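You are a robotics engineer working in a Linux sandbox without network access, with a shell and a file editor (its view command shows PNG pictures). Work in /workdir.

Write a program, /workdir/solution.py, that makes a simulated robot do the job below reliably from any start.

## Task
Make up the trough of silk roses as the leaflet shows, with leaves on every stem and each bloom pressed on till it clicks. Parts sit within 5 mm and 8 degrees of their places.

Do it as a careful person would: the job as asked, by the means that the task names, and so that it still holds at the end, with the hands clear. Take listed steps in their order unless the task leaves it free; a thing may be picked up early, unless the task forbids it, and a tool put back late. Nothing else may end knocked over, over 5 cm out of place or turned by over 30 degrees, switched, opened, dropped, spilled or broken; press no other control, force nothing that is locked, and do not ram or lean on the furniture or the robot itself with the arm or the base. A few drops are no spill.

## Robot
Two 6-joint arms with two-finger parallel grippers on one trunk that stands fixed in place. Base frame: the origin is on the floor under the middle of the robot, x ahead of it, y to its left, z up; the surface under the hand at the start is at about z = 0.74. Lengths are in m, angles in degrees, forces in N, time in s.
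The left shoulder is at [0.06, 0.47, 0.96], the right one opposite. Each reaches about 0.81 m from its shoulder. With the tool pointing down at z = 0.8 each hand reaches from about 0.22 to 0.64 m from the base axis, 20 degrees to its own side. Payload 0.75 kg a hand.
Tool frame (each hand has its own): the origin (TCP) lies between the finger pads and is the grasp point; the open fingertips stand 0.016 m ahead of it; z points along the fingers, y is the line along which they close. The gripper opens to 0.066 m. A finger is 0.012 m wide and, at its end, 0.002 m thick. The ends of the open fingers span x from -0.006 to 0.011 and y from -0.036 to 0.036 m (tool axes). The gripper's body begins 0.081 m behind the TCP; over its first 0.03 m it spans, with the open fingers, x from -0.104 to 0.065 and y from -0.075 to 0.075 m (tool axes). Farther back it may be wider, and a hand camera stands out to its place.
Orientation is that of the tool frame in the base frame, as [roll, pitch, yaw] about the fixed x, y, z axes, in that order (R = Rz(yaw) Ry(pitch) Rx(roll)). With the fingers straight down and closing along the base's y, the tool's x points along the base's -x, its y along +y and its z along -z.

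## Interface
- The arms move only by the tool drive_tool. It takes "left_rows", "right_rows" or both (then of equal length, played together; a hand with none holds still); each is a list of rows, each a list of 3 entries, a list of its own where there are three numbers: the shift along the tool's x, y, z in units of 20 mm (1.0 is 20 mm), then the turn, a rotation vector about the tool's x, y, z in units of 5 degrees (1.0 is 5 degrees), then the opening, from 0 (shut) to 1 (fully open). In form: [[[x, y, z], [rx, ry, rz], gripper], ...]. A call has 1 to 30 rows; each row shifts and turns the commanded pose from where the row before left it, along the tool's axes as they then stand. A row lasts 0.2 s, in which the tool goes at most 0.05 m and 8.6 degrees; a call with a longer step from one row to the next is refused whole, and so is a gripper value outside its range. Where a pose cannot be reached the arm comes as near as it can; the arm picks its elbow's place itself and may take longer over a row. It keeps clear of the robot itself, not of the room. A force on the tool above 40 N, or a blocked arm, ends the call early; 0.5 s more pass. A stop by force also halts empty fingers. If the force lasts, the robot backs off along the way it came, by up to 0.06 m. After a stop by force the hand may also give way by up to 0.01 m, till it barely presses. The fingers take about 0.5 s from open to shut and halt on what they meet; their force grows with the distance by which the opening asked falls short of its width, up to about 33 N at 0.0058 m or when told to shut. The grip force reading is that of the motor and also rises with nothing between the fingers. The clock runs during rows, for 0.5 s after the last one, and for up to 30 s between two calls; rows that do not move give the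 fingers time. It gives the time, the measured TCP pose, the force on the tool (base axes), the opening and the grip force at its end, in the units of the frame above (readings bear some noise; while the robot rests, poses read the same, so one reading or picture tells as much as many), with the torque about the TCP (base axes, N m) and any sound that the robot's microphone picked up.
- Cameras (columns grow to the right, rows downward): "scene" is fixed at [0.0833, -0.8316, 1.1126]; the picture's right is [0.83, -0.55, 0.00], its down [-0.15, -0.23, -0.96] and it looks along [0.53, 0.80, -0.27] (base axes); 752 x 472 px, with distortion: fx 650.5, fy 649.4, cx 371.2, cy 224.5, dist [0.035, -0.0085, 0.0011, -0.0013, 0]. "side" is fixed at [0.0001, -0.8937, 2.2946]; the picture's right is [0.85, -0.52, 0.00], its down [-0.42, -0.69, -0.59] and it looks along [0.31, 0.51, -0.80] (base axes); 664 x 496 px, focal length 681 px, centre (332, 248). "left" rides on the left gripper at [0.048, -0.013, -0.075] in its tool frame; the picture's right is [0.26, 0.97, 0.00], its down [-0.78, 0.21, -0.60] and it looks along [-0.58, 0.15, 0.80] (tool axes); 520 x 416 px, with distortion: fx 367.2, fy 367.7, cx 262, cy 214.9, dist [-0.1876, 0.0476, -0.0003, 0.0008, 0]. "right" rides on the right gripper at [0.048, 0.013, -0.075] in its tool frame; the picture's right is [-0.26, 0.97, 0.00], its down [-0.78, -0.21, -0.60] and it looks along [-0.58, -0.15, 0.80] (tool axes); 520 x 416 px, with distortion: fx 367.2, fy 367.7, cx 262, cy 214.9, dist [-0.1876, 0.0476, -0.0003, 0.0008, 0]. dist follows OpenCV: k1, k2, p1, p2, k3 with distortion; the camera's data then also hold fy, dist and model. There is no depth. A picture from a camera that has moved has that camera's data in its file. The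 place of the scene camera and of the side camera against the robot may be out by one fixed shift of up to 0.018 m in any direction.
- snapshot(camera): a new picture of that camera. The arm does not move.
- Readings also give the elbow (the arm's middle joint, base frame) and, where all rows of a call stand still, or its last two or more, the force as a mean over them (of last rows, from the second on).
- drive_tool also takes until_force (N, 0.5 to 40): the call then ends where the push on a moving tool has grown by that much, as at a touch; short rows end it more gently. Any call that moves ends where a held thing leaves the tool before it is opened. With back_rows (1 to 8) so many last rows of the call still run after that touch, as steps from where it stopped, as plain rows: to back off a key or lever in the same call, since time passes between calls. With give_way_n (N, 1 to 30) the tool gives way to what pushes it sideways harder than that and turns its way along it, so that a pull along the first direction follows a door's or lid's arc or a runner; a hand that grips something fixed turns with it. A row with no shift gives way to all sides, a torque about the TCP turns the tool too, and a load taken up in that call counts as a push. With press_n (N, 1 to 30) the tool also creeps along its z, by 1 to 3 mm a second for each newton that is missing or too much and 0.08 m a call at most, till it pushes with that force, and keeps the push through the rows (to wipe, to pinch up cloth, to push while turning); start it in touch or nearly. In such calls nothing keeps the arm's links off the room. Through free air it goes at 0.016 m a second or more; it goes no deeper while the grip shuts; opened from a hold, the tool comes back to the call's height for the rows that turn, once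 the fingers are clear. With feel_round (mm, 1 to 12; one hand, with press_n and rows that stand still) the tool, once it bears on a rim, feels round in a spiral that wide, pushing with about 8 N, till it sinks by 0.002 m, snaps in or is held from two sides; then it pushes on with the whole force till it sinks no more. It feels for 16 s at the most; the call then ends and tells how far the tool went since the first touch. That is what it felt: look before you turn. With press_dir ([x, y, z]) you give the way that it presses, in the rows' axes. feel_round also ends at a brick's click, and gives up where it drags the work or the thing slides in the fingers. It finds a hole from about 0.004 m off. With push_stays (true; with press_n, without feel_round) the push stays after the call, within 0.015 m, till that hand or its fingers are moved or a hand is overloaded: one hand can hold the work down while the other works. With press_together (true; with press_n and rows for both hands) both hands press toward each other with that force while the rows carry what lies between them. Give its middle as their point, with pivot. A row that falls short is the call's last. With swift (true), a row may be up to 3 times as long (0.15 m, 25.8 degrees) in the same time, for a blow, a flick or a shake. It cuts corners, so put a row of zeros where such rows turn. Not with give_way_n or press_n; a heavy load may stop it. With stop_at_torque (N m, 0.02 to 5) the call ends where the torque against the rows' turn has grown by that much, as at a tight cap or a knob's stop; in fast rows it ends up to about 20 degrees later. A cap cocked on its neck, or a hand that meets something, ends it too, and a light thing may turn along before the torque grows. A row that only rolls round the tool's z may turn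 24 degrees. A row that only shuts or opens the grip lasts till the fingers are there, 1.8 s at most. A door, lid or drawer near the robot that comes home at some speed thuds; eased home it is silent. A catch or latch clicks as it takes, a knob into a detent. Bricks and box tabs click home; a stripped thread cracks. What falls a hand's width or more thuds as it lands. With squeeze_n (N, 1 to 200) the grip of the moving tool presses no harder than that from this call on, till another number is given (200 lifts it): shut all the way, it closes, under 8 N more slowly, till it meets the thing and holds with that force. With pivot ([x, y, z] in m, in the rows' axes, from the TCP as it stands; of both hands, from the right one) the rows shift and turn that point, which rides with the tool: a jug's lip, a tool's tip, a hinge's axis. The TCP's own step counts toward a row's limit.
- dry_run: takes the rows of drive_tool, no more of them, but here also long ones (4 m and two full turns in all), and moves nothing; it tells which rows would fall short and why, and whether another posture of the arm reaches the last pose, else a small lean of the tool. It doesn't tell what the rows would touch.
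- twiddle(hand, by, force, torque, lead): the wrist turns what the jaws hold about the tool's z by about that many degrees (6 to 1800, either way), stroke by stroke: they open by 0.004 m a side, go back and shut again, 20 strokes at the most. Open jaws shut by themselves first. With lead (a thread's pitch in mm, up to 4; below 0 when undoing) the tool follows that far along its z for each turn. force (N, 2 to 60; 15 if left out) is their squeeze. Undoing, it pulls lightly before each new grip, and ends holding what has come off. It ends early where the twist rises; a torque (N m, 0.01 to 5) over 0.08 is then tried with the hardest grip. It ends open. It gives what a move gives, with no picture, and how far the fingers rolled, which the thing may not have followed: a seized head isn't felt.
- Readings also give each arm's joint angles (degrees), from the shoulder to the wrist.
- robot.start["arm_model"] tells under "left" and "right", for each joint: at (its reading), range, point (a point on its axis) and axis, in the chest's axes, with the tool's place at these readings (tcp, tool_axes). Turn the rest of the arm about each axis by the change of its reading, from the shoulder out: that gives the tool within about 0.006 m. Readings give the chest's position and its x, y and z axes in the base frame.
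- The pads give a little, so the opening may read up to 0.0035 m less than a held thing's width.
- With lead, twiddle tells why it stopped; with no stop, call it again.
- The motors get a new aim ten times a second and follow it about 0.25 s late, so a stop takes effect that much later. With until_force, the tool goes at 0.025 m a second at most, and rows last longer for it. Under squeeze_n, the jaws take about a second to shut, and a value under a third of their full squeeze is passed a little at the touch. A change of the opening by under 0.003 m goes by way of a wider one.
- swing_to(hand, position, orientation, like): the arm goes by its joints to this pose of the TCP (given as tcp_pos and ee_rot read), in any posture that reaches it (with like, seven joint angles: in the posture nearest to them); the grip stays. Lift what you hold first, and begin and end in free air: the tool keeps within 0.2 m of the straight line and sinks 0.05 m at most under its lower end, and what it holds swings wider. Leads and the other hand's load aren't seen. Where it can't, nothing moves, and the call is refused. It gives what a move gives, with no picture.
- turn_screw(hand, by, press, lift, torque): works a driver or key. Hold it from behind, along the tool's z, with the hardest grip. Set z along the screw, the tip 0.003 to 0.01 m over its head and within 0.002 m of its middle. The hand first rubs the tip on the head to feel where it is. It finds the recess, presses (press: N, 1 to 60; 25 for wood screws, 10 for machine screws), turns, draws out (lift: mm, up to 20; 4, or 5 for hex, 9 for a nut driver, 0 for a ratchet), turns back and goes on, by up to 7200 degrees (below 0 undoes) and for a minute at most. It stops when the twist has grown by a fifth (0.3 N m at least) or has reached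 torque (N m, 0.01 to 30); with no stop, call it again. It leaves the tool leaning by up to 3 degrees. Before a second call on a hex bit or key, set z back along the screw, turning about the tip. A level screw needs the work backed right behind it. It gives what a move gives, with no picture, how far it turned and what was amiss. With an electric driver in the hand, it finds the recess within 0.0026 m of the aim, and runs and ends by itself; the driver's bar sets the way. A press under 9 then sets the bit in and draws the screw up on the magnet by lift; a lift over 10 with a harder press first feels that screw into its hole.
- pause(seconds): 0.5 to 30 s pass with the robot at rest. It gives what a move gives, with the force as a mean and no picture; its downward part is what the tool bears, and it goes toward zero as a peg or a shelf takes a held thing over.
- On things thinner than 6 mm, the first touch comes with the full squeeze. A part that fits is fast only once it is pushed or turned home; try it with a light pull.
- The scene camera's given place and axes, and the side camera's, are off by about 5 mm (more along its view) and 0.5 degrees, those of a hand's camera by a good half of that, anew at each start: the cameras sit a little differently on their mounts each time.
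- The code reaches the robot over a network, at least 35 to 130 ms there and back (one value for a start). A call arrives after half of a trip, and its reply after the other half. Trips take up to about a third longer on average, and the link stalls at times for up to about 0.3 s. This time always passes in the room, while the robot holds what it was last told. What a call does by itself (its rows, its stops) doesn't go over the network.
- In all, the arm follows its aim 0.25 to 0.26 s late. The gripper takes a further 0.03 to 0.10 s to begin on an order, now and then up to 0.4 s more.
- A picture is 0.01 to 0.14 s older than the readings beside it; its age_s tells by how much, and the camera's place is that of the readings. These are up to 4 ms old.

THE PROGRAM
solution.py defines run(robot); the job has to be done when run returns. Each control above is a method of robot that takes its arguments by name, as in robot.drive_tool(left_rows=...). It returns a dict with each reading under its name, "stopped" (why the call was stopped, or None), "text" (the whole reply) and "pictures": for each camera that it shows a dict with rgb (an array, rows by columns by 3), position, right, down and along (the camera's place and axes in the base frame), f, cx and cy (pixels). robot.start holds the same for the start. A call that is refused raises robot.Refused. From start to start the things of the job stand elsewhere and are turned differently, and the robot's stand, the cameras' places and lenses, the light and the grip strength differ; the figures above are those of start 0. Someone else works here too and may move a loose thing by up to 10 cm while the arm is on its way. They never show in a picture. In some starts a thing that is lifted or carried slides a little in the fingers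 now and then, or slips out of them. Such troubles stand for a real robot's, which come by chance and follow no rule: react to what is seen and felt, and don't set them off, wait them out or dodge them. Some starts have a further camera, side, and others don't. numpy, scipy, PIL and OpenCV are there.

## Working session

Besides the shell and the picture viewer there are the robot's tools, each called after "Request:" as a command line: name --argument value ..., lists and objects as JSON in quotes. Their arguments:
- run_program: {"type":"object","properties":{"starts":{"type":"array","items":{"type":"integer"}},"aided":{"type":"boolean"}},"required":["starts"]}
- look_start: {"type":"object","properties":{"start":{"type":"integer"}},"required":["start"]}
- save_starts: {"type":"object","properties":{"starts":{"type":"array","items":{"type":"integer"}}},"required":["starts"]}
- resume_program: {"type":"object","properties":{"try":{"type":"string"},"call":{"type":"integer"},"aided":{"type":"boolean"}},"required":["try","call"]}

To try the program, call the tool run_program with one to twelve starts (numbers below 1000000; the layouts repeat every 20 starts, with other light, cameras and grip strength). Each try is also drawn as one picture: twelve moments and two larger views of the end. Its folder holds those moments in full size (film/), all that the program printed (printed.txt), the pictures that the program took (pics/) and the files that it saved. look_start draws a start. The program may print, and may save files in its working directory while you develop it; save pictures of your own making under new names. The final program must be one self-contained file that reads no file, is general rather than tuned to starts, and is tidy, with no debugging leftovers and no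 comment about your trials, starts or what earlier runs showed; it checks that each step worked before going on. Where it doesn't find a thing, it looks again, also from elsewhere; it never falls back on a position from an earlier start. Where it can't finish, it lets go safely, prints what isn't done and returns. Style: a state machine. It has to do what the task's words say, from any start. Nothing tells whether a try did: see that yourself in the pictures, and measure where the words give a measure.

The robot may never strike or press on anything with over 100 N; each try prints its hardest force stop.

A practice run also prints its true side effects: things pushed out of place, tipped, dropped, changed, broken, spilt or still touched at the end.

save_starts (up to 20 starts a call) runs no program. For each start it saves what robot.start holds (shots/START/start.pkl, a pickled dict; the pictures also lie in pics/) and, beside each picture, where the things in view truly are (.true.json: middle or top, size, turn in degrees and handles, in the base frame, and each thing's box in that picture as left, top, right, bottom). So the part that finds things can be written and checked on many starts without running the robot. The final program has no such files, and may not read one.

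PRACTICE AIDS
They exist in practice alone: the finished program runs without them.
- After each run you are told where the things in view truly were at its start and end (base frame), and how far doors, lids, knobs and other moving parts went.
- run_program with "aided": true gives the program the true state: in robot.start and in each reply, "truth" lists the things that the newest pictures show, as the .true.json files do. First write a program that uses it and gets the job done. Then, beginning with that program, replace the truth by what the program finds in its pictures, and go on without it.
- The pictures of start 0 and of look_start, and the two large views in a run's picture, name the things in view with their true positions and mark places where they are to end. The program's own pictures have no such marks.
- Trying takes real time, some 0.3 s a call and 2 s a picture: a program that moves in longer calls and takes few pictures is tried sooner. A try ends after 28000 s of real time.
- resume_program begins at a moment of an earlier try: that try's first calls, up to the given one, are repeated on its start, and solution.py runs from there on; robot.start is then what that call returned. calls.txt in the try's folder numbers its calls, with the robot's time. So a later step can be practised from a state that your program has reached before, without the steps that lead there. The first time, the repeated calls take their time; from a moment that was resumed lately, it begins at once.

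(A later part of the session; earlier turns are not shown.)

```bash
cd /workdir && cat src/g_rig.py src/h_plan.py
```

```text
# ---------------------------------------------------------------- motion

FAST, SLOW = 0.04, 0.008    # m a row


def eased(length):
    """Shares of a way that is `length` full rows long, starting and ending gently."""
    n = int(np.ceil(length))
    ramp = 2 if length > 3 else 1 if length > 0.5 else 0
    k = np.arange(max(n, 1) + ramp)
    speed = np.minimum(np.minimum(k + 1, k[::-1] + 1), ramp + 1)
    return np.cumsum(speed) / speed.sum()


class Trouble(Exception):
    """A step did not go as planned."""


class Rig:
    """Both arms and their cameras."""

    def __init__(self, robot):
        self.robot = robot
        self.arms = {hand: Arm(robot.start, hand) for hand in HANDS}
        self.sounds = []

    def take(self, reply):
        for arm in self.arms.values():
            arm.read(reply)
        return self.listen(reply)

    def listen(self, reply):
        self.sounds += [line for line in reply["text"].split("\n") if line.startswith("heard")]
        return reply

    def heard(self, *words):
        return any(word in sound for sound in self.sounds for word in words)

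    def look(self, hand):
        return View(self.arms[hand], self.listen(self.robot.snapshot(camera=hand))["pictures"][hand])

    def anchor(self, hand, q=None):
        """Rows are steps from the commanded pose; a swing, on the spot if need be, makes that pose known."""
        arm = self.arms[hand]
        q = arm.q if q is None else q
        arm.aim(q + arm.lead(q, np.zeros(6)))
        p, R = arm.commanded
        angles = Rotation.from_matrix(R).as_euler("xyz", degrees=True)
        self.take(self.robot.swing_to(hand=hand, position=p.tolist(), orientation=angles.tolist(),
                                      like=np.insert(q / DEG, 2, 0).tolist()))

    def line(self, hand, poses, speed=FAST, q=None):
        """Postures along straight ways through the poses."""
        arm, out = self.arms[hand], []
        q = arm.q if q is None else q
        for p, R in poses:
            p0, R0 = arm.pose(q)
            turn = rotvec(R0.T @ R)
            for share in eased(max(np.linalg.norm(p - p0) / speed, np.linalg.norm(turn) / (7 * DEG))):
                q, short = arm.solve(p0 + share * (p - p0), R0 @ rot(share * turn), q)
                if short > 0.002:
                    raise Trouble(f"the {hand} arm can't reach {np.round(p, 3)}")
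                out.append(q)
        return out

    def sweep(self, hand, goal, q=None):
        """Postures on the way by the joints to another posture."""
        arm = self.arms[hand]
        q = arm.q if q is None else q
        poses = [arm.chain(q + share * (goal - q))[:2] for share in np.linspace(0, 1, 7)]
        rows = sum(max(np.linalg.norm(b[0] - a[0]) / FAST, np.linalg.norm(rotvec(a[1].T @ b[1])) / (7 * DEG))
                   for a, b in zip(poses, poses[1:]))
        return [q + share * (goal - q) for share in eased(rows)]

    def send(self, commands, **options):
        """Drive through joint commands, splitting steps that are too long for a row."""
        count = max(map(len, commands.values()))
        rows = {hand: [] for hand in commands}
        for k in range(count):
            steps = {h: (self.arms[h].command, c[min(k, len(c) - 1)]) for h, c in commands.items()}
            parts = 1
            for hand, (_, goal) in steps.items():
                (p0, R0), (p, R) = self.arms[hand].commanded, self.arms[hand].chain(goal)[:2]
                need = max(np.linalg.norm(p - p0) / 0.048, np.linalg.norm(rotvec(R0.T @ R)) / (8.2 * DEG))
                parts = max(parts, int(np.ceil(need)))
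            for hand, (first, goal) in steps.items():
                rows[hand] += self.arms[hand].rows(np.linspace(first, goal, parts + 1)[1:])
        for k in range(0, len(rows[hand]), 30):
            reply = self.take(self.robot.drive_tool(**{h + "_rows": r[k:k + 30] for h, r in rows.items()}, **options))
            if reply["stopped"] or "out of reach" in reply["text"]:
                for hand in commands:
                    self.anchor(hand)
                raise Trouble(reply["stopped"] or "out of reach")
        return reply

    def play(self, paths, free=True, **options):
        """Follow lists of postures, then leave each command in the middle of its joint's friction."""
        commands, senses, before = {}, {}, {}
        for hand, postures in paths.items():
            arm = self.arms[hand]
            led, senses[hand] = arm.commands(postures)
            commands[hand] = led + [led[-1], led[-1], postures[-1] + arm.lead(postures[-1], np.zeros(6))]
            before[hand] = arm.q
        reply = self.send(commands, **options)
        if free:
            for hand in paths:
                self.arms[hand].learn(before[hand], commands[hand][-2], senses[hand])
        return reply

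    def move(self, speed=FAST, free=True, **poses):
        return self.play({hand: self.line(hand, way, speed) for hand, way in poses.items()}, free)

    def follow(self, hand, postures):
        """Go by the joints through some postures."""
        arm, path = self.arms[hand], []
        for q in postures:
            path += self.sweep(hand, q, path[-1] if path else None)
        self.play({hand: path})
        if np.abs(arm.q - path[-1]).max() > 20 * DEG:
            self.anchor(hand, path[-1])

    def settle(self, hand, pose, tolerance=0.0006):
        """Go to a pose near by, and correct until the tool is really there."""
        for _ in range(4):
            self.move(SLOW, **{hand: [pose]})
            if np.linalg.norm((self.arms[hand].pose()[0] - pose[0]) * [1, 1, 0.5]) < tolerance:
                break
            tolerance *= 1.25

    def open(self, squeeze=None, **widths):
        for hand, width in widths.items():
            self.arms[hand].grip = float(np.clip(width / OPEN, 0, 1))
        options = {} if squeeze is None else {"squeeze_n": squeeze}
        return self.send({hand: [self.arms[hand].command] * 2 for hand in widths}, **options)


# ---------------------------------------------------------------- planning

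# Where along a part the fingers take it (below 0: from its top), with which point of the pads, the tool's
# dips against the part in order of liking, the opening to come with, the widths that mean a hold, the squeeze.
Grip = namedtuple("Grip", "height point dips opening widths squeeze")
SHAFT = Grip(0.076, (0.002, 0, 0.004), (22, 30, 14, 38), 0.026, (0.0012, 0.008), 200)
NECK = SHAFT._replace(height=-0.025)
HUB = Grip(0.016, (0.004, 0, 0.009), (42, 36, 50, 60), 0.03, (0.007, 0.016), 18)
PETALS = Grip(0.036, (0, 0, 0), (50, 42, 58, 35, 66), OPEN, (0.038, 0.057), 20)
CALYX = Grip(0.007, (0.004, 0, 0.009), (-12, -20), 0.026, (0.007, 0.016), 25)
# For each kind: the grip that fits it in place, and the two grips of a handover.
GRIPS = {"stem": (SHAFT, NECK, SHAFT), "whorl": (HUB, None, None), "bloom": (PETALS, PETALS, CALYX)}
# How far a part sinks from where it meets its seat until it is home.
TRAVEL = {"stem": HOLE_DEPTH, "whorl": COLLAR_BELOW_TOP, "bloom": PIN_LENGTH}
HOVER, BACK_OFF = 0.025, 0.055
REST = np.array([15, -20, 110, 0, 65, 0]) * DEG

Choice = namedtuple("Choice", "cost what posture")
NO_CHOICE = Choice(np.inf, None, None)


def hold_of(part, grip, dip):
    """A part's base and axis in the frame of a tool that grips it."""
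    axis = -np.array([np.cos(dip * DEG), 0, np.sin(dip * DEG)])
    return np.array(grip.point) - grip.height % part.length * axis, axis


def tool_for(hold, base, axis, spin):
    """The tool's pose that has a held part at a place, with the fingers turned by `spin` about the part."""
    R = upright_frame(axis) @ rot(UP * spin * DEG) @ frame(hold[1], UP).T
    return base - R @ hold[0], R


def raised(pose, height):
    return pose[0] + height * UP, pose[1]


def backed(pose, distance=BACK_OFF):
    return pose[0] - distance * pose[1][:, 2], pose[1]


class Scene:
    """What is known to be on the table."""

    def __init__(self, board):
        self.board = board
        self.trough = self.holes = None
        self.parts, self.stands = [], np.zeros((0, 4))

    def fitted(self, kind, slot):
        return next((part for part in self.parts if (part.kind, part.slot) == (kind, slot)), None)

    def mouth(self, kind, slot):
        """Where a part's base meets its seat."""
        if kind == "stem":
            return self.holes[slot]
        stem = self.fitted("stem", slot)
        return stem.base + stem.length * stem.axis

    def note_stands(self):
        """The racks under the stems and the pegs under the blooms."""
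        stems = [part.base for part in self.parts if part.kind == "stem"]
        racks = [[*(a + b) / 2 + 0.012 * UP, 0.028] for a in stems for b in stems if np.linalg.norm(a - b) < 0.085]
        pegs = [[*part.base - 0.002 * UP, 0.012] for part in self.parts if part.kind == "bloom"]
        self.stands = np.unique(np.reshape(racks + pegs, (-1, 4)), axis=0)

    def balls(self, skip=()):
        found = [self.stands] + [part.balls() for part in self.parts if part.arm is None and part not in skip]
        for holes, half, top, radius in ((self.trough, (0.188, 0.034), -0.017, 0.014), (self.holes, (0.175, 0.02), 0, 0.012)):
            if holes is not None and not any(holes is s for s in skip):
                x, y = (np.linspace(radius - h, h - radius, int(h / 0.009) + 1) for h in half)
                cells = np.vstack([grid(x, y, top - z).reshape(-1, 3) for z in (0.8 * radius, 0.036)])
                found.append(placed(np.c_[cells, np.full(len(cells), radius)], holes.mean(0), frame(UP, holes[0] - holes[5])))
        return np.vstack(found)


class Planner:
    """Chooses postures and ways that keep the arms clear of everything."""

    def __init__(self, rig, scene):
        self.rig, self.scene = rig, scene

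    def load(self, arm):
        return [ball for part in self.scene.parts if part.arm is arm for ball in part.balls()]

    def other_arm(self, hand):
        arm = self.rig.arms[OTHER[hand]]
        return arm.balls(arm.q, arm.width, self.load(arm))

    def gaps(self, balls, obstacles):
        nearest = (cdist(balls[:, :3], obstacles[:, :3]) - obstacles[:, 3]).min(1)
        return np.minimum(nearest, balls[:, 2] - self.scene.board) - balls[:, 3]

    def rate(self, arm, poses, width, obstacles):
        """What it costs to work through some poses, and the posture for the first of them."""
        postures, best = [arm.postures(*pose) for pose in poses], (np.inf, None)
        for first in postures[0] if all(postures) else []:
            way = np.array([min(some, key=lambda q: np.abs(q - first).max()) for some in postures])
            elbow, twist, wrist = np.abs(way + arm.error[ZERO])[:, 2:5].T / DEG
            cost = ((max(0, 26 - wrist.min()) / 10) ** 2 + (twist.max() / 130) ** 4 + (max(0, 50 - elbow.min()) / 14) ** 2
                    + np.abs(first - arm.q).max() / 6)
            if cost < best[0] and wrist.min() > 8 and np.ptp(way, axis=0).max() < 60 * DEG:
                gaps = np.min([self.gaps(arm.balls(q, width), obstacles) for q in way], 0)
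                if gaps.min() > 0:
                    best = min(best, (cost + 3 * np.exp(-gaps / 0.004).sum(), first), key=lambda b: b[0])
        return best

    def best(self, hand, options, width, obstacles):
        """The best of some (cost, what, poses)."""
        best = NO_CHOICE
        for cost, what, poses in sorted(options, key=lambda option: option[0]):
            if cost >= best.cost:
                break
            extra, posture = self.rate(self.rig.arms[hand], poses, width, obstacles)
            if cost + extra < best.cost:
                best = Choice(cost + extra, what, posture)
        return best

    def spins(self, hand, place):
        ahead = self.rig.arms[hand].azimuth(place)
        return [((turn / 70) ** 2, ahead + turn) for turn in range(-70, 71, 10)]

    def pick(self, hand, part, grip, dip):
        """How to turn the hand to take a part from where it is."""
        spins = self.spins(hand, part.base) if part.axis[2] > 0.9 else [(abs(s) / 20, s) for s in range(-45, 46, 15)]
        grasps = [(cost, spin, tool_for(hold_of(part, grip, dip), part.base, part.axis, spin)) for cost, spin in spins]
        options = [(cost, spin, [backed(pose), backed(pose, 0.025), pose, raised(pose, 0.05)]) for cost, spin, pose in grasps]
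        return self.best(hand, options, grip.opening, self.scene.balls([part]))

    def fit(self, hand, kind, slot, grip, hold):
        """How to turn the hand to put a held part on its seat."""
        mouth, options = self.scene.mouth(kind, slot), []
        for cost, spin in self.spins(hand, mouth):
            pose = tool_for(hold, mouth, UP, spin)
            home = raised(pose, -TRAVEL[kind])
            options.append((cost, spin, [raised(pose, HOVER + 0.01), pose, home, backed(home, 0.025), backed(home)]))
        return self.best(hand, options, grip.opening, self.scene.balls([self.scene.fitted("stem", slot)]))

    def fetch(self, parts, slot):
        """Which part to take for a seat, with which hand, grip, dip and spin, and whether to hand it over."""
        kind, best = parts[0].kind, NO_CHOICE
        direct, giving, taking = GRIPS[kind]
        ways = [(k / 4 + self.fit(hand, kind, slot, direct, hold_of(parts[0], direct, dip)).cost, hand, direct, dip, False)
                for hand in HANDS for k, dip in enumerate(direct.dips)]
        for hand in HANDS if giving else ():
            onward = 4 + self.fit(OTHER[hand], kind, slot, taking, hold_of(parts[0], taking, taking.dips[0])).cost
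            ways += [(onward + k / 4, hand, giving, dip, True) for k, dip in enumerate(giving.dips)]
        for cost, hand, grip, dip, passing in sorted(ways, key=lambda way: way[0]):
            for part in parts if cost < best.cost else ():
                pick = self.pick(hand, part, grip, dip)
                if cost + pick.cost < best.cost:
                    best = Choice(cost + pick.cost, (part, hand, grip, dip, pick.what, passing), pick.posture)
        return best

    def meeting(self, part, slot):
        """Where the holding hand offers a part, and the dip and spin with which the other takes it."""
        giver, grip, best = part.arm, GRIPS[part.kind][2], NO_CHOICE
        taker, obstacles = OTHER[giver.hand], self.scene.balls()
        dips = [(k / 4 + self.fit(taker, part.kind, slot, grip, hold_of(part, grip, dip)).cost, dip)
                for k, dip in enumerate(grip.dips)]
        height = self.scene.board + (0.11 if part.kind == "stem" else 0.2)
        for place in ([0.42, 0, height], [0.38, 0, height], [0.42, 0, height + 0.05]):
            for spin in SIDE[taker] * np.array([70, 85]):
                cost, posture = self.rate(giver, [tool_for((part.base, part.axis), place, UP, spin)], OPEN, obstacles)
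                if cost < best.cost:
                    grasps = [(dip_cost, (dip, -spin), tool_for(hold_of(part, grip, dip), place, UP, -spin))
                              for dip_cost, dip in dips]
                    take = self.best(taker, [(c, what, [backed(pose), pose]) for c, what, pose in grasps], grip.opening,
                                     np.vstack([obstacles, giver.balls(posture, giver.width)]))
                    if cost + take.cost < best.cost:
                        best = Choice(cost + take.cost, (*take.what, take.posture), posture)
        return best

    def outlook(self, hand, target, elevation, across=None, skip=(), keep_off=()):
        """A posture whose camera has a free view of a target, best at right angles to a given bearing."""
        arm, options = self.rig.arms[hand], []
        other = np.vstack([self.other_arm(hand), np.reshape(keep_off, (-1, 4))])
        screens = np.vstack([self.scene.balls(skip), other[np.linalg.norm(other[:, :3] - target, axis=1) > 0.03]])
        stems = np.vstack([np.ones((1, 4)) * [9, 9, 9, 0]] + [part.balls() for part in self.scene.parts if part.kind == "stem"
                                                             and part.arm is None and part not in skip])
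        for azimuth in arm.azimuth(target) + np.arange(-48, 49, 8):
            for distance, tilt in ((0.18, 28), (0.22, 28), (0.2, 40), (0.26, 28)):
                R = tool_axes(azimuth, elevation + tilt)
                p = target - distance * tool_axes(azimuth, elevation)[:, 2] - R @ (arm.mount[0] * [1, 0, 1])
                sight = unit(target - p - R @ arm.mount[0])
                before = gap(chain_of_balls(target - 0.02 * sight, target - 0.1 * sight, 0, 0.008), screens)
                behind = gap(chain_of_balls(target, target + 0.16 * sight * [1, 1, 0], 0, 0.008), stems)
                cost = 8 * (distance - 0.18) + 8 * np.exp(-max(before, 0) / 0.005) + 2 * np.exp(-max(behind, 0) / 0.005)
                options.append((cost + (0 if across is None else 3 * np.cos((azimuth - across) * DEG) ** 2), None, [(p, R)]))
        return self.best(hand, options, OPEN, np.vstack([self.scene.balls(), other + [0, 0, 0, 0.008]]))

    def route(self, hand, goal):
        """Postures to pass on a safe way to a goal, or None."""
        arm = self.rig.arms[hand]
        width, load = max(arm.width, arm.grip * OPEN), self.load(arm)
        obstacles = np.vstack([self.scene.balls(), self.other_arm(hand)])
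        ends = [(arm.pose(q)[0], self.gaps(arm.balls(q, width, load), obstacles).min()) for q in (arm.q, goal)]
        legs = {}

        def slack(a, b):
            """Room to spare along a leg; near the ends of the way less room is asked."""
            key = (a.tobytes(), b.tobytes())
            if key not in legs:
                legs[key] = np.inf
                for q in np.linspace(a, b, int(np.abs(b - a) @ [0.7, 0.7, 0.5, 0.15, 0.3, 0.1] / 0.02) + 2):
                    asked = min(0.022, *(room + 0.15 * np.linalg.norm(arm.pose(q)[0] - p) for p, room in ends)) - 0.003
                    legs[key] = min(legs[key], self.gaps(arm.balls(q, width, load), obstacles).min() - asked)
                    if legs[key] < 0:
                        break
            return legs[key]

        def asides(q):
            p, R = arm.pose(q)
            back = -heading(bearing(R[:, 2]))
            shifts = ((0.06, 0), (0.04, 0.07), (0.13, 0.03), (0, 0.08), (0.12, 0.12), (0.2, 0.06))
            reached = (arm.postures(p + up * UP + out * back, R) for up, out in shifts)
            return [[]] + [[min(some, key=lambda r: np.abs(r - q).max())] for some in reached if some]

        def length(way):
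            return sum(np.abs(b - a) @ [1, 1, 0.7, 0.15, 0.3, 0.1] + 0.2 for a, b in zip(way, way[1:]))

        ways = [[arm.q, *first, *middle, *last, goal]
                for first in asides(arm.q) for last in asides(goal) for middle in ([], [REST])]
        for way in sorted(ways, key=length):
            if min(room for _, room in ends[1:]) > -0.002 and all(slack(a, b) >= 0 for a, b in zip(way, way[1:])):
                return way[1:]
        return None

    def travel(self, hand, goal):
        """Go to a posture; the other arm makes room if it has to."""
        if goal is None:
            raise Trouble(f"no posture of the {hand} arm fits")
        way = self.route(hand, goal)
        if way is None and (aside := self.route(OTHER[hand], REST)) is not None:
            self.rig.follow(OTHER[hand], aside)
            way = self.route(hand, goal)
        if way is None:
            raise Trouble(f"no free way for the {hand} arm")
        self.rig.follow(hand, way)
```

```bash
cd /workdir && cat dev/devbase.py dev/lib.py dev/fake.py
```

```text
import pickle, time, os, traceback
np.set_printoptions(precision=4, suppress=True, linewidth=200)
_LOG=open('log.txt','w')
def say(*a): print(*a,file=_LOG,flush=True)
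SURVEY=[[49,-5,115,13,37,8],[6,-42,145,39,60,16],[46,21,74,-17,74,135],[-2,26,70,20,107,-2],[70,18,80,-14,102,26],[42,28,62,4,94,-26],[32,33,56,-9,109,-58],[15,43,36,-3,106,-120],[26,36,49,12,86,-99],[25,36,44,25,84,-118],[-3,-15,125,32,48,-135],[22,-28,133,-25,55,-35]]
class Spy:
    """Wraps the robot: counts calls, keeps the last truth."""
    def __init__(s,robot,start=None):
        s.r=robot; s.start=start or robot.start; s.n=0; s.truth={}; s.last=robot.start; s.Refused=robot.Refused; s.t0=time.time()
    def __getattr__(s,name):
        def f(**kw):
            r=getattr(s.r,name)(**kw); s.n+=1
            if name!='snapshot':
                s.last=r
                ex=[l for l in r['text'].split('\n') if not any(l.startswith(k) for k in('t:','left_','right_','chest','left joints allow','right joints allow'))]
                if r['stopped'] or (ex and name!='dry_run'): say('   call',s.n,name,'t',r.get('t'),'|',r['stopped'],'|',ex)
            s.truth=r.get('truth') or s.truth
            return r
        return f
def snap(rig,hand,name):
    v=rig.look(hand); pickle.dump(dict(hand=hand,rgb=v.rgb.astype(np.uint8),K=v.K,dist=v.dist,q=v.q,p=v.p,R=v.R,width=v.width,poses={h:a.pose() for h,a in rig.arms.items()},widths={h:a.width for h,a in rig.arms.items()},qs={h:a.q for h,a in rig.arms.items()},truth=rig.robot.truth,call=rig.robot.n),open(f'v_{name}_{hand}.pkl','wb')); return v
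def show(rig,tag,**want):
    for h,p in want.items():
        a=rig.arms[h]; say(f'{rig.robot.n} {tag} {h} t={rig.robot.last["t"]} at {a.pose()[0]} err {((a.pose()[0]-p)*1e3).round(1)} F {a.force} w {a.width} g {rig.robot.last[h+"_grip_force"]} q {(a.q/DEG).round()}')
def truth(rig,word,near=None):
    T=rig.robot.truth; T=T.get('things',[]) if isinstance(T,dict) else T
    L=[t for t in T if word in t['name']]
    if near is not None: L=sorted(L,key=lambda t:np.linalg.norm(np.array(t['centre'][:2])-near[:2]))[:1]
    return [(t['name'],t['centre'],'yaw',t['yaw'],'tilt',t['tilt'],t['foot_top_z']) for t in L]
def survey(rig):
    V=[]
    for k in range(12):
        rig.play({h:rig.sweep(h,np.array(SURVEY[(k+(6 if h=='right' else 0))%12])*DEG) for h in HANDS})
        V+=[snap(rig,h,f's{k:02d}') for h in HANDS]
    recal(rig,V)
def recal(rig,V):
    L=Landmarks(rig.arms,.75); t0=time.process_time(); m=L.calibrate(V); say('cal',time.process_time()-t0,len(m),np.percentile(m,[50,90,99]),L.board)
    P0=np.array([[.46,.01+(k-2.5)*.06,.8043] for k in range(6)]+[[.47,y,.767] for y in(.405,.33,.255)]+[[.44,y,.767] for y in(-.235,-.31,-.385)])
    P=np.array(L.places); d=np.linalg.norm(P[None]-P0[:,None],axis=2); ok=d.min(1)<.02; P=P[d.argmin(1)][ok]; P0=P0[ok]; a=P-P.mean(0); b=P0-P0.mean(0)
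    yaw=np.arctan2((a[:,0]*b[:,1]-a[:,1]*b[:,0]).sum(),(a[:,:2]*b[:,:2]).sum()); G=rot(UP*yaw); t=P0.mean(0)-G@P.mean(0); say('gauge',yaw/DEG,t,ok.sum(),np.abs(P@G.T+t-P0).max(0))
    for arm in rig.arms.values():
        p=G@arm.pose()[0]+t; arm.error[0]+=yaw*arm.axes[0][2]; arm.error[FOOT_SHIFT]+=p-arm.pose()[0]; say(arm.hand,(arm.error[:6]/DEG).round(2),(arm.error[6:9]*1e3).round(1),(arm.error[12:15]*1e3).round(1))
def settle(rig,hand,p,R,tol=.0004,n=3):
    for k in range(n):
        if np.linalg.norm((rig.arms[hand].pose()[0]-p)*[1,1,.5])<tol: break
        rig.move(**{hand:[(p,R)]})
def state(rig): return {h:dict(error=a.error,lead_terms=a.lead_terms,lead_cov=a.lead_cov,grip=a.grip,command=a.command) for h,a in rig.arms.items()}
def mark(rig,name): pickle.dump(dict(call=rig.robot.n,arms=state(rig),start={k:v for k,v in rig.robot.start.items()}),open(f'state_{name}.pkl','wb')); say('MARK',name,'call',rig.robot.n,'wall',time.time()-rig.robot.t0)
def resume(robot,f):
    S=pickle.load(open(f,'rb')); rig=Rig(Spy(robot,S['start'])); rig.robot.n=S['call']
    for h,a in rig.arms.items():
        d=S['arms'][h]; a.error,a.lead_terms,a.lead_cov,a.grip=d['error'],d['lead_terms'],d['lead_cov'],d['grip']; a.aim(d['command'])
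    rig.take(robot.start); return rig
def run(robot):
    try: main(robot)
    except Exception: say(traceback.format_exc()); print('EXC',traceback.format_exc()[-100:])

def looking(arm,target,dist,elev,beta=25,az=None):
    """tool pose whose camera sees target from dist at elevation elev, beta degrees off the tool z"""
    az=arm.azimuth(target) if az is None else az; R=tool_axes(az,elev+beta); c=target-dist*(heading(az)*np.cos(elev*DEG)-UP*np.sin(elev*DEG))
    return c-R@(arm.mount[0]*[1,0,1]),R
def which(robot):
    return int(os.getcwd().split('start')[-1].split('_')[0])

def posture(arm,p,R,up=1):
    best=[]
    for q3 in(0,70,-70):
        q,e=arm.solve(p,R,np.array([-SIDE[arm.hand]*arm.azimuth(p),10,80,q3,50*up,-q3])*DEG)
        best.append((e>5e-4 or q[4]*up<0,abs(q[3])+abs(q[5]),q))
    b=min(best,key=lambda b:b[:2]); assert not b[0],('no posture',p); return b[2]
def swing(rig,up=1,**poses): rig.play({h:rig.sweep(h,posture(rig.arms[h],*pr,up)) for h,pr in poses.items()})
def meet(guess,planes,spread=.004):
    N=np.array([n for _,n in planes]); b=np.array([(p-guess)@n for p,n in planes])
    return guess+np.linalg.solve(N.T@N+(np.eye(3)*(.0003/spread)**2),N.T@b)
def tr(rig,word,near): return [(t[1],t[5],t[6]) for t in truth(rig,word,np.array(near))]
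import glob,pickle,time,sys,os
_src=''.join(open(f).read() for f in sorted(glob.glob('/workdir/src/[a-y]_*.py')))
open('/workdir/tmp/_core.py','w').write(_src); sys.path.insert(0,'/workdir/tmp')
from _core import *
np.set_printoptions(precision=4,suppress=True,linewidth=200)
def start(st): return pickle.load(open(f'/workdir/shots/{st}/start.pkl','rb'))
def loadv(f):
    d=pickle.load(open(f,'rb')); v=View.__new__(View); v.rgb=d['rgb'].astype(np.float32); v.K,v.dist,v.q,v.p,v.R,v.width=d['K'],d['dist'],d['q'],d['p'],d['R'],d['width']; v.d=d; v.hand=d['hand']; return v
def loadrun(run,mark='cal'):
    S=pickle.load(open(f'{run}/state_{mark}.pkl','rb')); arms={h:Arm(S['start'],h) for h in HANDS}
    for h in HANDS: arms[h].error=S['arms'][h]['error']
    V={}
    for f in sorted(glob.glob(f'{run}/v_*.pkl')):
        v=loadv(f); v.arm=arms[v.hand]; v.place(); V[os.path.basename(f)[2:-4]]=v
    return arms,V
def bgr(v,gamma=1): return (255*(v.rgb[:,:,::-1]/255)**gamma).astype(np.uint8).copy()
def sheet(ims,cols,out='/workdir/tmp/a.png',scale=1):
    ims=[cv2.resize(i,None,fx=scale,fy=scale,interpolation=cv2.INTER_CUBIC if scale>1 else cv2.INTER_AREA) if scale!=1 else i for i in ims]
    H=max(i.shape[0] for i in ims);W=max(i.shape[1] for i in ims); M=np.zeros((H*((len(ims)+cols-1)//cols),W*cols,3),np.uint8)
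    for k,i in enumerate(ims): M[k//cols*H:k//cols*H+i.shape[0],k%cols*W:k%cols*W+i.shape[1]]=i if i.ndim==3 else i[...,None]
    cv2.imwrite(out,M)
def label(im,t): cv2.putText(im,t,(3,13),0,.45,(0,255,255),1); return im
"""Kinematic stand-in for the robot: checks reach and row limits of a dev script."""
from lib import *
import runpy
class Fake:
    class Refused(Exception): pass
    def __init__(s,st,qs=None):
        s.start=start(st); s.A={h:Arm(s.start,h) for h in HANDS}; s.t=0; s.trace=[]
        if qs:
            for h,a in s.A.items(): a.aim(qs[h]); a.q=qs[h]-a.lead(qs[h],np.zeros(6))
            s.start=s.reply()
    def reply(s):
        r=dict(t=round(s.t,1),stopped=None,text='',truth=[],sound=None)
        for h,a in s.A.items():
            p,R=a.chain(a.q)[:2]; q=np.zeros(7); q[JOINTS]=a.q/DEG
            r.update({h+'_tcp_pos':p,h+'_ee_rot':Rotation.from_matrix(R).as_euler('xyz',degrees=True),h+'_joint angles':q,h+'_gripper_width':a.grip*.066,h+'_wrist_force':[0,0,0],h+'_grip_force':0})
        return r
    def go(s,a,p,R):
        c,e=a.solve(p,R,a.command,true=False); assert e<.003,('reach',a.hand,p)
        if np.abs(c-a.command).max()>25*DEG: print('joint jump',a.hand,(a.command/DEG).round(),(c/DEG).round())
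        a.command=c; a.commanded=p,R
        for _ in range(2): a.q=np.clip(a.q,c-a.lead(a.q,np.ones(6)),c-a.lead(a.q,-np.ones(6)))
    def drive_tool(s,left_rows=None,right_rows=None,**kw):
        n=len(left_rows or right_rows); assert n<=30
        for k in range(n):
            for h,rows in(('left',left_rows),('right',right_rows)):
                if not rows: continue
                a=s.A[h]; d,w,g=rows[k]; assert np.linalg.norm(d)<=2.5 and np.linalg.norm(w)<=1.72; p,R=a.commanded; s.go(a,p+R@d*.02,R@rot(np.array(w)*5*DEG)); a.grip=g
            s.trace.append({h:(a.q,a.grip) for h,a in s.A.items()})
        s.t+=.2*n+.6; return s.reply()
    def swing_to(s,hand,position,orientation,like=None): s.go(s.A[hand],np.array(position),Rotation.from_euler('xyz',orientation,degrees=True).as_matrix()); return s.reply()
    def pause(s,seconds): return s.reply()
    def snapshot(s,camera):
        a=s.A[camera]; p,R=a.camera(a.q); return dict(pictures={camera:dict(start(0)['pictures'][camera],position=p,right=R[:,0],down=R[:,1],along=R[:,2])},text='',stopped=None)
if __name__=='__main__':
    st=int(sys.argv[1]); qs={h:d['command'] for h,d in pickle.load(open(sys.argv[2],'rb'))['arms'].items()} if len(sys.argv)>2 else None
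    os.makedirs(f'/workdir/tmp/fake_start{st}',exist_ok=True); os.chdir(f'/workdir/tmp/fake_start{st}'); f=Fake(st,qs); runpy.run_path('/workdir/solution.py')['run'](f)
    print('t',f.t,'min wrist',{h:round(min(t[h][0][4] for t in f.trace)/DEG) for h in HANDS},'min elbow',{h:round(min(t[h][0][2] for t in f.trace)/DEG) for h in HANDS})
    if 'Traceback' in open('log.txt').read(): print(open('log.txt').read()[-900:])
```

```bash
cd /workdir && cat dev/e7.py dev/e8.py dev/e9.py dev/e6.py
```

```text
def main(robot):
    st=which(robot); rig=resume(robot,f'/workdir/runs/008_start{st}/state_holder.pkl'); A=rig.arms; L,Rt=A['left'],A['right']
    up={h:(A[h].pose()[0]*[0,1,0]+[.45,0,1.0],A[h].pose()[1]) for h in HANDS}; rig.move(**{h:[up[h]] for h in HANDS}); rig.open(left=.066,right=.066)
    P=np.array([.46,.17,1.0]); eye=looking(Rt,P+[-.02,.02,.07],.29,8,36)
    if st==0:
      rig.move(left=[(P,tool_axes(-37,70))],right=[eye])
      for w,rolls in((.066,(-120,-80,-40,0,45,90,135)),(.006,(135,90,45,0,-45))):
        rig.open(left=w)
        for r in rolls:
            rig.move(left=[(P,tool_axes(-37,70,r))]); snap(rig,'right',f'g{int(w*1000):02d}r{r+180:03d}')
    hole=np.array([.5795,.16,.8243]); ob=looking(Rt,hole+[0,0,.02],.25,22)
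    rig.move(right=[(np.array([.44,-.06,1.0]),ob[1])]); rig.open(left=.03)
    S=np.array([.55,.271,.828]); dip=55 if st==0 else 18; az=0 if st==0 else L.azimuth(S); R=tool_axes(az,dip)
    swing(rig,1 if st==0 else -1,left=(np.array([.47,.29,.98]),R))
    rig.move(left=[(S-heading(az)*.07+[0,0,.04],R)]); snap(rig,'left','a0'); rig.open(left=.066); snap(rig,'left','a1'); rig.open(left=.03)
    rig.move(left=[(S-heading(az)*.03,R)]); rig.move(SLOW,left=[(S,R)]); settle(rig,'left',S,R); show(rig,'at',left=S); snap(rig,'left','a2')
    rig.open(squeeze=200,left=0); show(rig,'shut',left=S); snap(rig,'left','a3'); say(truth(rig,'stem',S)); foot=L.pose()[1].T@(np.array([.55,.271,.753])-L.pose()[0])
    rig.move(.01,False,left=[(S+[0,0,.045],R)]); show(rig,'lift',left=S+[0,0,.045]); snap(rig,'left','a4'); say(truth(rig,'stem',S))
    R2=tool_axes(-15 if st==0 else L.azimuth(hole),dip); H=hole-R2@foot
    rig.move(left=[(S+[0,0,.1],R),(H+[0,0,.03],R2)],right=[ob]); snap(rig,'right','b0'); snap(rig,'left','b0'); say(truth(rig,'stem',hole)); mark(rig,'stem')
    fw,sd=heading(L.azimuth(hole)),heading(L.azimuth(hole)+90)
    for k,(a,b) in enumerate([(0,0),(1.5,0),(-1.5,0),(0,1.5),(0,-1.5),(2.5,0),(-2.5,0),(0,2.5),(0,-2.5),(3.5,0),(0,3.5),(0,0)]):
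        T=H+(fw*a+sd*b)*.001; rig.move(SLOW,left=[(T+[0,0,.004],R2)]); settle(rig,'left',T+[0,0,.004],R2); p,Rn=L.pose(); d0=p+Rn@foot-hole; snap(rig,'right',f'c{k:02d}')
        rig.move(.003,False,left=[(T-[0,0,.010],R2)]); p,Rn=L.pose(); d=p+Rn@foot-hole; snap(rig,'right',f'd{k:02d}')
        say(rig.robot.n,(a,b),'before',(np.array([d0@fw,d0@sd,d0[2]])*1e3).round(1),'after',(np.array([d@fw,d@sd,d[2]])*1e3).round(1),L.force,truth(rig,'stem',hole)[0:1])
        if k<11: rig.move(SLOW,False,left=[(p*[1,1,0]+[0,0,H[2]+.012],R2)])
    for dz in(.02,.028,.036,.044):
        rig.move(.004,False,left=[(H-[0,0,dz],R2)]); show(rig,'deep',left=H-[0,0,dz]); snap(rig,'right',f'e{int(dz*1000)}'); say(truth(rig,'stem',hole))
        if L.pose()[0][2]-(H[2]-dz)>.006: break
    rig.move(.004,False,left=[L.pose()])
    rig.open(left=.025); rig.move(.015,left=[(L.pose()[0]-heading(bearing(R2[:,2]))*.05+[0,0,.02],R2)]); snap(rig,'right','f'); snap(rig,'left','f'); say(truth(rig,'stem',hole),truth(rig,'holder'),truth(rig,'trough')); rig.robot.pause(seconds=.5); mark(rig,'stem1')
def main(robot):
    rig=resume(robot,'/workdir/runs/011_start1/state_stem1.pkl'); A=rig.arms; L,Rt=A['left'],A['right']
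    p,R=L.pose(); rig.move(left=[(p+[-.05,.03,.1],R)]); rig.open(left=.066)
    top=np.array([.579,.159,.923]); W=np.array([.47,.255,.767])
    swing(rig,left=looking(L,top-[0,0,.03],.13,15,30,-10),right=looking(Rt,top-[0,0,.03],.22,12,30))
    pl=[]
    for h in HANDS:
        F,T,s,sc=find_rod(snap(rig,h,'t0'),top-[0,0,.09],top-[0,0,.01]); pl.append((T+[0,0,.01],s)); say(h,T,sc)
    top=meet(top,pl); say('top',top)
    az=L.azimuth(W)+30; R=tool_axes(az,42); tip=np.array([.005,0,.011]); G=W-[0,0,.004]-R@tip
    swing(rig,left=(G+[-.01,0,.06],R),right=looking(Rt,W,.26,22,30)); v=snap(rig,'left','w0'); c=find_rings(v,'hub',.767,W,.02); say('hub',c); snap(rig,'right','w0')
    if c: W=c[0]; G=W-[0,0,.004]-R@tip
    rig.open(left=.03); rig.move(left=[(G+[0,0,.015],R)]); rig.move(SLOW,left=[(G,R)]); settle(rig,'left',G,R); show(rig,'at',left=G); [snap(rig,h,'w1') for h in HANDS]
    rig.open(squeeze=12,left=0); show(rig,'shut',left=G); [snap(rig,h,'w2') for h in HANDS]; say(tr(rig,'whorl',W)); p,Rn=L.pose(); hub=Rn.T@(W-[0,0,.018]-p); hub[1]=0
    R2=tool_axes(L.azimuth(top),42); H=top-R2@hub
    rig.move(.015,False,left=[(G+[0,0,.04],R)]); snap(rig,'right','w3'); say(tr(rig,'whorl',W))
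    rig.move(left=[(G*[1,1,0]+[0,0,.98],R),(H+[0,0,.025],R2)],right=[looking(Rt,top,.2,10,30)]); rig.move(SLOW,left=[(H+[0,0,.004],R2)]); settle(rig,'left',H+[0,0,.004],R2); [snap(rig,h,'w4') for h in HANDS]; mark(rig,'whorl')
    fw,sd=heading(L.azimuth(top)),heading(L.azimuth(top)+90)
    for k,(a,b) in enumerate([(0,0),(2,0),(-2,0),(0,2),(0,-2),(0,3.5),(0,0)]):
        T=H+(fw*a+sd*b)*.001; rig.move(SLOW,left=[(T+[0,0,.004],R2)]); settle(rig,'left',T+[0,0,.004],R2); p,Rn=L.pose(); d0=p+Rn@hub-top; snap(rig,'right',f'wc{k}')
        rig.move(.003,False,left=[(T-[0,0,.007 if k<6 else .016],R2)]); p,Rn=L.pose(); d=p+Rn@hub-top; snap(rig,'right',f'wd{k}')
        say(rig.robot.n,(a,b),'before',(np.array([d0@fw,d0@sd,d0[2]])*1e3).round(1),'after',(np.array([d@fw,d@sd,d[2]])*1e3).round(1),tr(rig,'whorl',top))
        if k<6: rig.move(SLOW,False,left=[(p*[1,1,0]+[0,0,H[2]+.012],R2)])
    rig.move(.005,False,left=[(H-[0,0,.04],R2)]); show(rig,'down',left=H-[0,0,.04]); snap(rig,'right','w5'); say(tr(rig,'whorl',top),tr(rig,'stem',top))
    rig.open(left=.028); rig.move(.015,left=[(L.pose()[0]-fw*.05+[0,0,.04],R2)]); [snap(rig,h,'w6') for h in HANDS]; say(tr(rig,'whorl',top),tr(rig,'stem',top)); rig.open(left=.066); mark(rig,'whorl1')
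    B=np.array([.535,-.31,.793]); R=tool_axes(Rt.azimuth(B)-20,52)
    rig.move(left=[(np.array([.42,.22,1.02]),L.pose()[1])],right=[(np.array([.42,-.2,1.0]),Rt.pose()[1])])
    swing(rig,right=(B+[-.02,0,.07],R)); snap(rig,'right','b0'); say(tr(rig,'bloom',B))
    t=tr(rig,'bloom',B)
    if t and abs(t[0][0][1]-B[1])<.01: B[:2]=t[0][0][:2]
    rig.move(right=[(B+[0,0,.03],R)]); snap(rig,'right','b1'); rig.move(SLOW,right=[(B,R)]); settle(rig,'right',B,R); snap(rig,'right','b2'); show(rig,'at',right=B)
    rig.open(squeeze=12,right=0); show(rig,'shut',right=B); snap(rig,'right','b3'); say(tr(rig,'bloom',B)); p,Rn=Rt.pose(); cal=Rn.T@(B*[1,1,0]+[0,0,.761]-p)
    rig.move(.01,False,right=[(B+[0,0,.04],R)]); show(rig,'lift',right=B+[0,0,.04]); snap(rig,'right','b4'); say(tr(rig,'bloom',B))
    M=np.array([.45,0,.98]); R2=tool_axes(Rt.azimuth(M)+10,52)
    rig.move(right=[(B+[-.03,0,.15],R),(M-R2@cal,R2)]); swing(rig,left=looking(L,M+[0,0,.015],.17,3,35,-65)); [snap(rig,h,'b5') for h in HANDS]; say(tr(rig,'bloom',M)); rig.robot.pause(seconds=.5); mark(rig,'bloom')
def press(rig,h,H,R,tag,pt):
    a=rig.arms[h]
    for dz in(0,.005,.010,.014,.018,.022,.027,.032):
        r=rig.move(.003,False,**{h:[(H-[0,0,dz],R)]}); p,Rn=a.pose(); say(rig.robot.n,tag,dz,'got',((p-H)*1e3).round(1),'F',a.force,'w',a.width,'dip',round(np.arcsin(-Rn[2,2])/DEG,1),tr(rig,'bloom',H)); snap(rig,OTHER[h],f'{tag}{int(dz*1000):02d}')
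        if 'click' in r['text']: say({k:v for k,v in r.items() if 'sound' in k or 'heard' in k}); break
    rig.move(.003,False,**{h:[a.pose()]})
def main(robot):
    rig=resume(robot,'/workdir/runs/012_start1/state_bloom.pkl'); A=rig.arms; L,Rt=A['left'],A['right']
    M=np.array([.45,0,.98]); p,R=Rt.pose(); cal=R.T@(M-p); R2=tool_axes(85,52); rig.move(right=[(M-R2@cal,R2)])
    tip=np.array([.004,0,.009]); RL=tool_axes(-85,-12); G=M+[0,0,.007]-RL@tip
    rig.move(left=[(L.pose()[0]+[0,.07,0],L.pose()[1])]); swing(rig,-1,left=(G+[0,.07,-.02],RL)); p,R=Rt.pose(); M=p+R@cal; pl=[]
    for h in HANDS:
        F,T,s,sc=find_rod(snap(rig,h,'c0'),M+[0,0,.002],M+[0,0,.013],.006,lean=.1); pl.append(((F+T)/2-[0,0,.0075],s)); say(h,((F+T)/2-M)@s*1e3,s,sc)
    G=M+[0,0,.007]-RL@tip; rig.open(left=.026); rig.move(SLOW,left=[(G+[0,.035,-.008],RL),(G,RL)]); settle(rig,'left',G,RL); show(rig,'at',left=G,right=M-R2@cal); [snap(rig,h,'c1') for h in HANDS]
    rig.open(squeeze=20,left=0); show(rig,'shut',left=G,right=M-R2@cal); [snap(rig,h,'c2') for h in HANDS]; p,R=L.pose(); cal=R.T@(M-p); cal[1]=0
    rig.open(right=.066); rig.move(.015,right=[(Rt.pose()[0]+[0,-.06,.05],R2)]); [snap(rig,h,'c3') for h in HANDS]
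    top=np.array([.579,.159,.923]); RL=tool_axes(-10,-12); H=top-RL@cal
    rig.move(left=[(H+[-.02,0,.06],RL)],right=[looking(Rt,top,.2,10,30)]); rig.move(SLOW,left=[(H+[0,0,.004],RL)]); settle(rig,'left',H+[0,0,.004],RL); v=snap(rig,'right','c4'); snap(rig,'left','c4')
    p,R=L.pose(); c=p+R@cal; F,T,s,sc=find_rod(v,c+[0,0,.002],c+[0,0,.013],.006,lean=.1); say('calyx',((F+T)/2-c)@s*1e3,sc); F,T,s,sc=find_rod(v,top-[0,0,.09],top-[0,0,.01]); say('stem',(T-top)@s*1e3,sc); mark(rig,'hover')
    press(rig,'left',H,RL,'p',cal); rig.open(left=.026); rig.move(.015,left=[(L.pose()[0]-heading(-10)*.07,RL)]); snap(rig,'right','c5'); say(tr(rig,'bloom',top),tr(rig,'stem',top),tr(rig,'whorl',top))
    S=np.array([.55,.343,.753]); RL=tool_axes(L.azimuth(S),22); G=S+[0,0,.115]-RL@tip*.5
    rig.move(left=[(np.array([.44,.3,.95]),RL),(G-heading(L.azimuth(S))*.04,RL)],right=[(np.array([.42,-.12,1.02]),Rt.pose()[1])]); rig.move(SLOW,left=[(G,RL)]); settle(rig,'left',G,RL); rig.open(squeeze=200,left=0); show(rig,'stem',left=G); p,R=L.pose(); foot=R.T@(S-p); ax=R.T@UP
    rig.move(.012,False,left=[(G+[0,0,.05],RL)]); M=np.array([.42,0,.87]); R2=tool_axes(-75,22); RR=tool_axes(75,15); G=M+[0,0,.07]-RR@tip*.5
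    rig.move(left=[(np.array([.44,.3,.97]),RL),(M-R2@foot,R2)]); swing(rig,-1,right=(G-heading(75)*.07,RR)); v=snap(rig,'right','s0'); p,R=L.pose(); M=p+R@foot
    F,T,s,sc=find_rod(v,M+[0,0,.03],M+[0,0,.1]); say('rod',(F-M)@s*1e3,(T-M)@s*1e3,sc); G=M+[0,0,.07]-RR@tip*.5+s*(((F+T)/2-M)@s)
    rig.open(right=.026); rig.move(SLOW,right=[(G,RR)]); settle(rig,'right',G,RR); rig.open(squeeze=200,right=0); show(rig,'took',right=G,left=p); p,R=Rt.pose(); foot=R.T@(M-p); foot[1]=0; say(tr(rig,'stem',M))
    rig.open(left=.066); rig.move(.015,left=[(L.pose()[0]+[-.02,.08,.03],R2)]); say(tr(rig,'stem',M)); hole=np.array([.579,-.141,.8243]); RR=tool_axes(10,15); H=hole-RR@foot
    rig.move(right=[(H+[-.02,0,.05],RR)]); swing(rig,left=looking(L,hole+[0,0,.02],.22,24,28)); rig.move(SLOW,right=[(H+[0,0,.012],RR)]); v=snap(rig,'left','s1'); p,R=Rt.pose(); c=p+R@foot
    F,T,s,sc=find_rod(v,c+[0,0,.004],c+[0,0,.06]); e=find_rings(v,'eyelet',.8243,hole,.02); say('foot',(F-c)@s*1e3,(T-c)@s*1e3,sc,e); H=H+s*((e[0]-hole)@s-(F-c)@s if e else 0)
    rig.move(SLOW,right=[(H+[0,0,.004],RR)]); settle(rig,'right',H+[0,0,.004],RR); snap(rig,'left','s2'); rig.move(.003,False,right=[(H-[0,0,.01],RR)]); show(rig,'in',right=H-[0,0,.01])
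    if Rt.pose()[0][2]>H[2]-.005: return
    rig.move(.005,False,right=[(H-[0,0,.04],RR)]); show(rig,'deep',right=H-[0,0,.04]); rig.open(right=.026); rig.move(.015,right=[(Rt.pose()[0]+[-.07,-.01,.03],RR)]); rig.open(right=.066); snap(rig,'left','s3'); say(tr(rig,'stem',hole)); mark(rig,'stem6')
    top=hole+[0,0,.099]; B=np.array([.621,-.235,.797]); R=tool_axes(Rt.azimuth(B),58); ob=looking(L,top,.2,10,30)
    rig.move(right=[(np.array([.47,-.25,.97]),RR)],left=[ob]); swing(rig,right=(B+[-.02,0,.07],R)); pl=[]
    F,T,s,sc=find_rod(snap(rig,'left','t1'),top-[0,0,.09],top-[0,0,.01]); top=top+s*((T-top)@s); snap(rig,'right','d0')
    rig.move(SLOW,right=[(B+[0,0,.03],R),(B,R)]); settle(rig,'right',B,R); rig.open(squeeze=20,right=0); show(rig,'shut',right=B); p,Rn=Rt.pose(); cal=Rn.T@(B*[1,1,0]+[0,0,.761]-p); cal[1]=0
    rig.move(.01,False,right=[(B+[0,0,.04],R)]); R2=tool_axes(Rt.azimuth(top),58); H=top-R2@cal; rig.move(right=[(B+[-.02,0,.19],R),(H+[0,0,.02],R2)]); p,Rn=Rt.pose(); c=p+Rn@cal; pl=[];pt=[]
    for h in HANDS:
        v=snap(rig,h,'d1'); F,T,s,sc=find_rod(v,c+[0,0,.002],c+[0,0,.013],.006,lean=.1); pl.append(((F+T)/2-[0,0,.0075],s)); F,T,s,sc2=find_rod(v,top-[0,0,.04],top-[0,0,.01]); pt.append((T+[0,0,.01],s)); say(h,sc,sc2)
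    c2,t2=meet(c,pl),meet(top,pt); say('calyx',(c2-c)*1e3,'top',t2); H=H+((t2-top)-(c2-c))*[1,1,0]
    rig.move(SLOW,right=[(H+[0,0,.004],R2)]); settle(rig,'right',H+[0,0,.004],R2); [snap(rig,h,'d2') for h in HANDS]; mark(rig,'hover6')
    press(rig,'right',H,R2,'q',cal); rig.open(right=.066); rig.move(.015,right=[(Rt.pose()[0]+[-.03,-.02,.06],R2)]); [snap(rig,h,'d3') for h in HANDS]; say(tr(rig,'bloom',top),tr(rig,'stem',top))
def main(robot):
    say('can read',os.path.exists('/workdir/shots/0/start.pkl'),os.getcwd())
    rig=Rig(Spy(robot)); A=rig.arms
    for h in HANDS: rig.anchor(h)
    survey(rig)
    home={h:np.array([40,0,100,0,60,0])*DEG for h in HANDS}
    rig.play({h:rig.sweep(h,home[h]) for h in HANDS}); mark(rig,'cal')
    R={h:tool_axes(-90*SIDE[h],65 if h=='left' else 60) for h in HANDS}
    def both(x,z,speed=FAST,free=True,tag='',dy=0):
        P={h:np.array([x,.005+dy+.145*SIDE[h],z]) for h in HANDS}; rig.move(speed,free,**{h:[(P[h],R[h])] for h in HANDS}); show(rig,tag,**P)
    both(.46,.9,tag='over'); [snap(rig,h,'h0') for h in HANDS]
    both(.46,.83,tag='near'); both(.46,.806,SLOW,tag='at'); both(.46,.806,SLOW,tag='at'); [snap(rig,h,'h1') for h in HANDS]
    rig.open(squeeze=25,left=0,right=0); show(rig,'shut',left=0,right=0); [snap(rig,h,'h2') for h in HANDS]
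    both(.46,.88,.015,False,'lift'); both(.46,.88,.015,True,'lift2'); [snap(rig,h,'h3') for h in HANDS]; say(truth(rig,'holder'))
    both(.58,.88,.02,True,'above'); both(.58,.869,SLOW,True,'hover'); both(.58,.869,SLOW,True,'hover'); [snap(rig,h,'h4') for h in HANDS]; say(truth(rig,'holder')); mark(rig,'hover')
    both(.58,.854,.004,False,'enter'); [snap(rig,h,'h5') for h in HANDS]; say(truth(rig,'holder'),truth(rig,'trough'))
    if max(a.pose()[0][2] for a in A.values())<.859:
        both(.58,.827,.006,False,'down'); snap(rig,'left','h6'); say(truth(rig,'holder'),truth(rig,'trough'))
        rig.open(left=.052,right=.052); both(.58,.9,.015,False,'up'); [snap(rig,h,'h7') for h in HANDS]; say(truth(rig,'holder'),truth(rig,'trough'))
    rig.robot.pause(seconds=.5); mark(rig,'holder')
```

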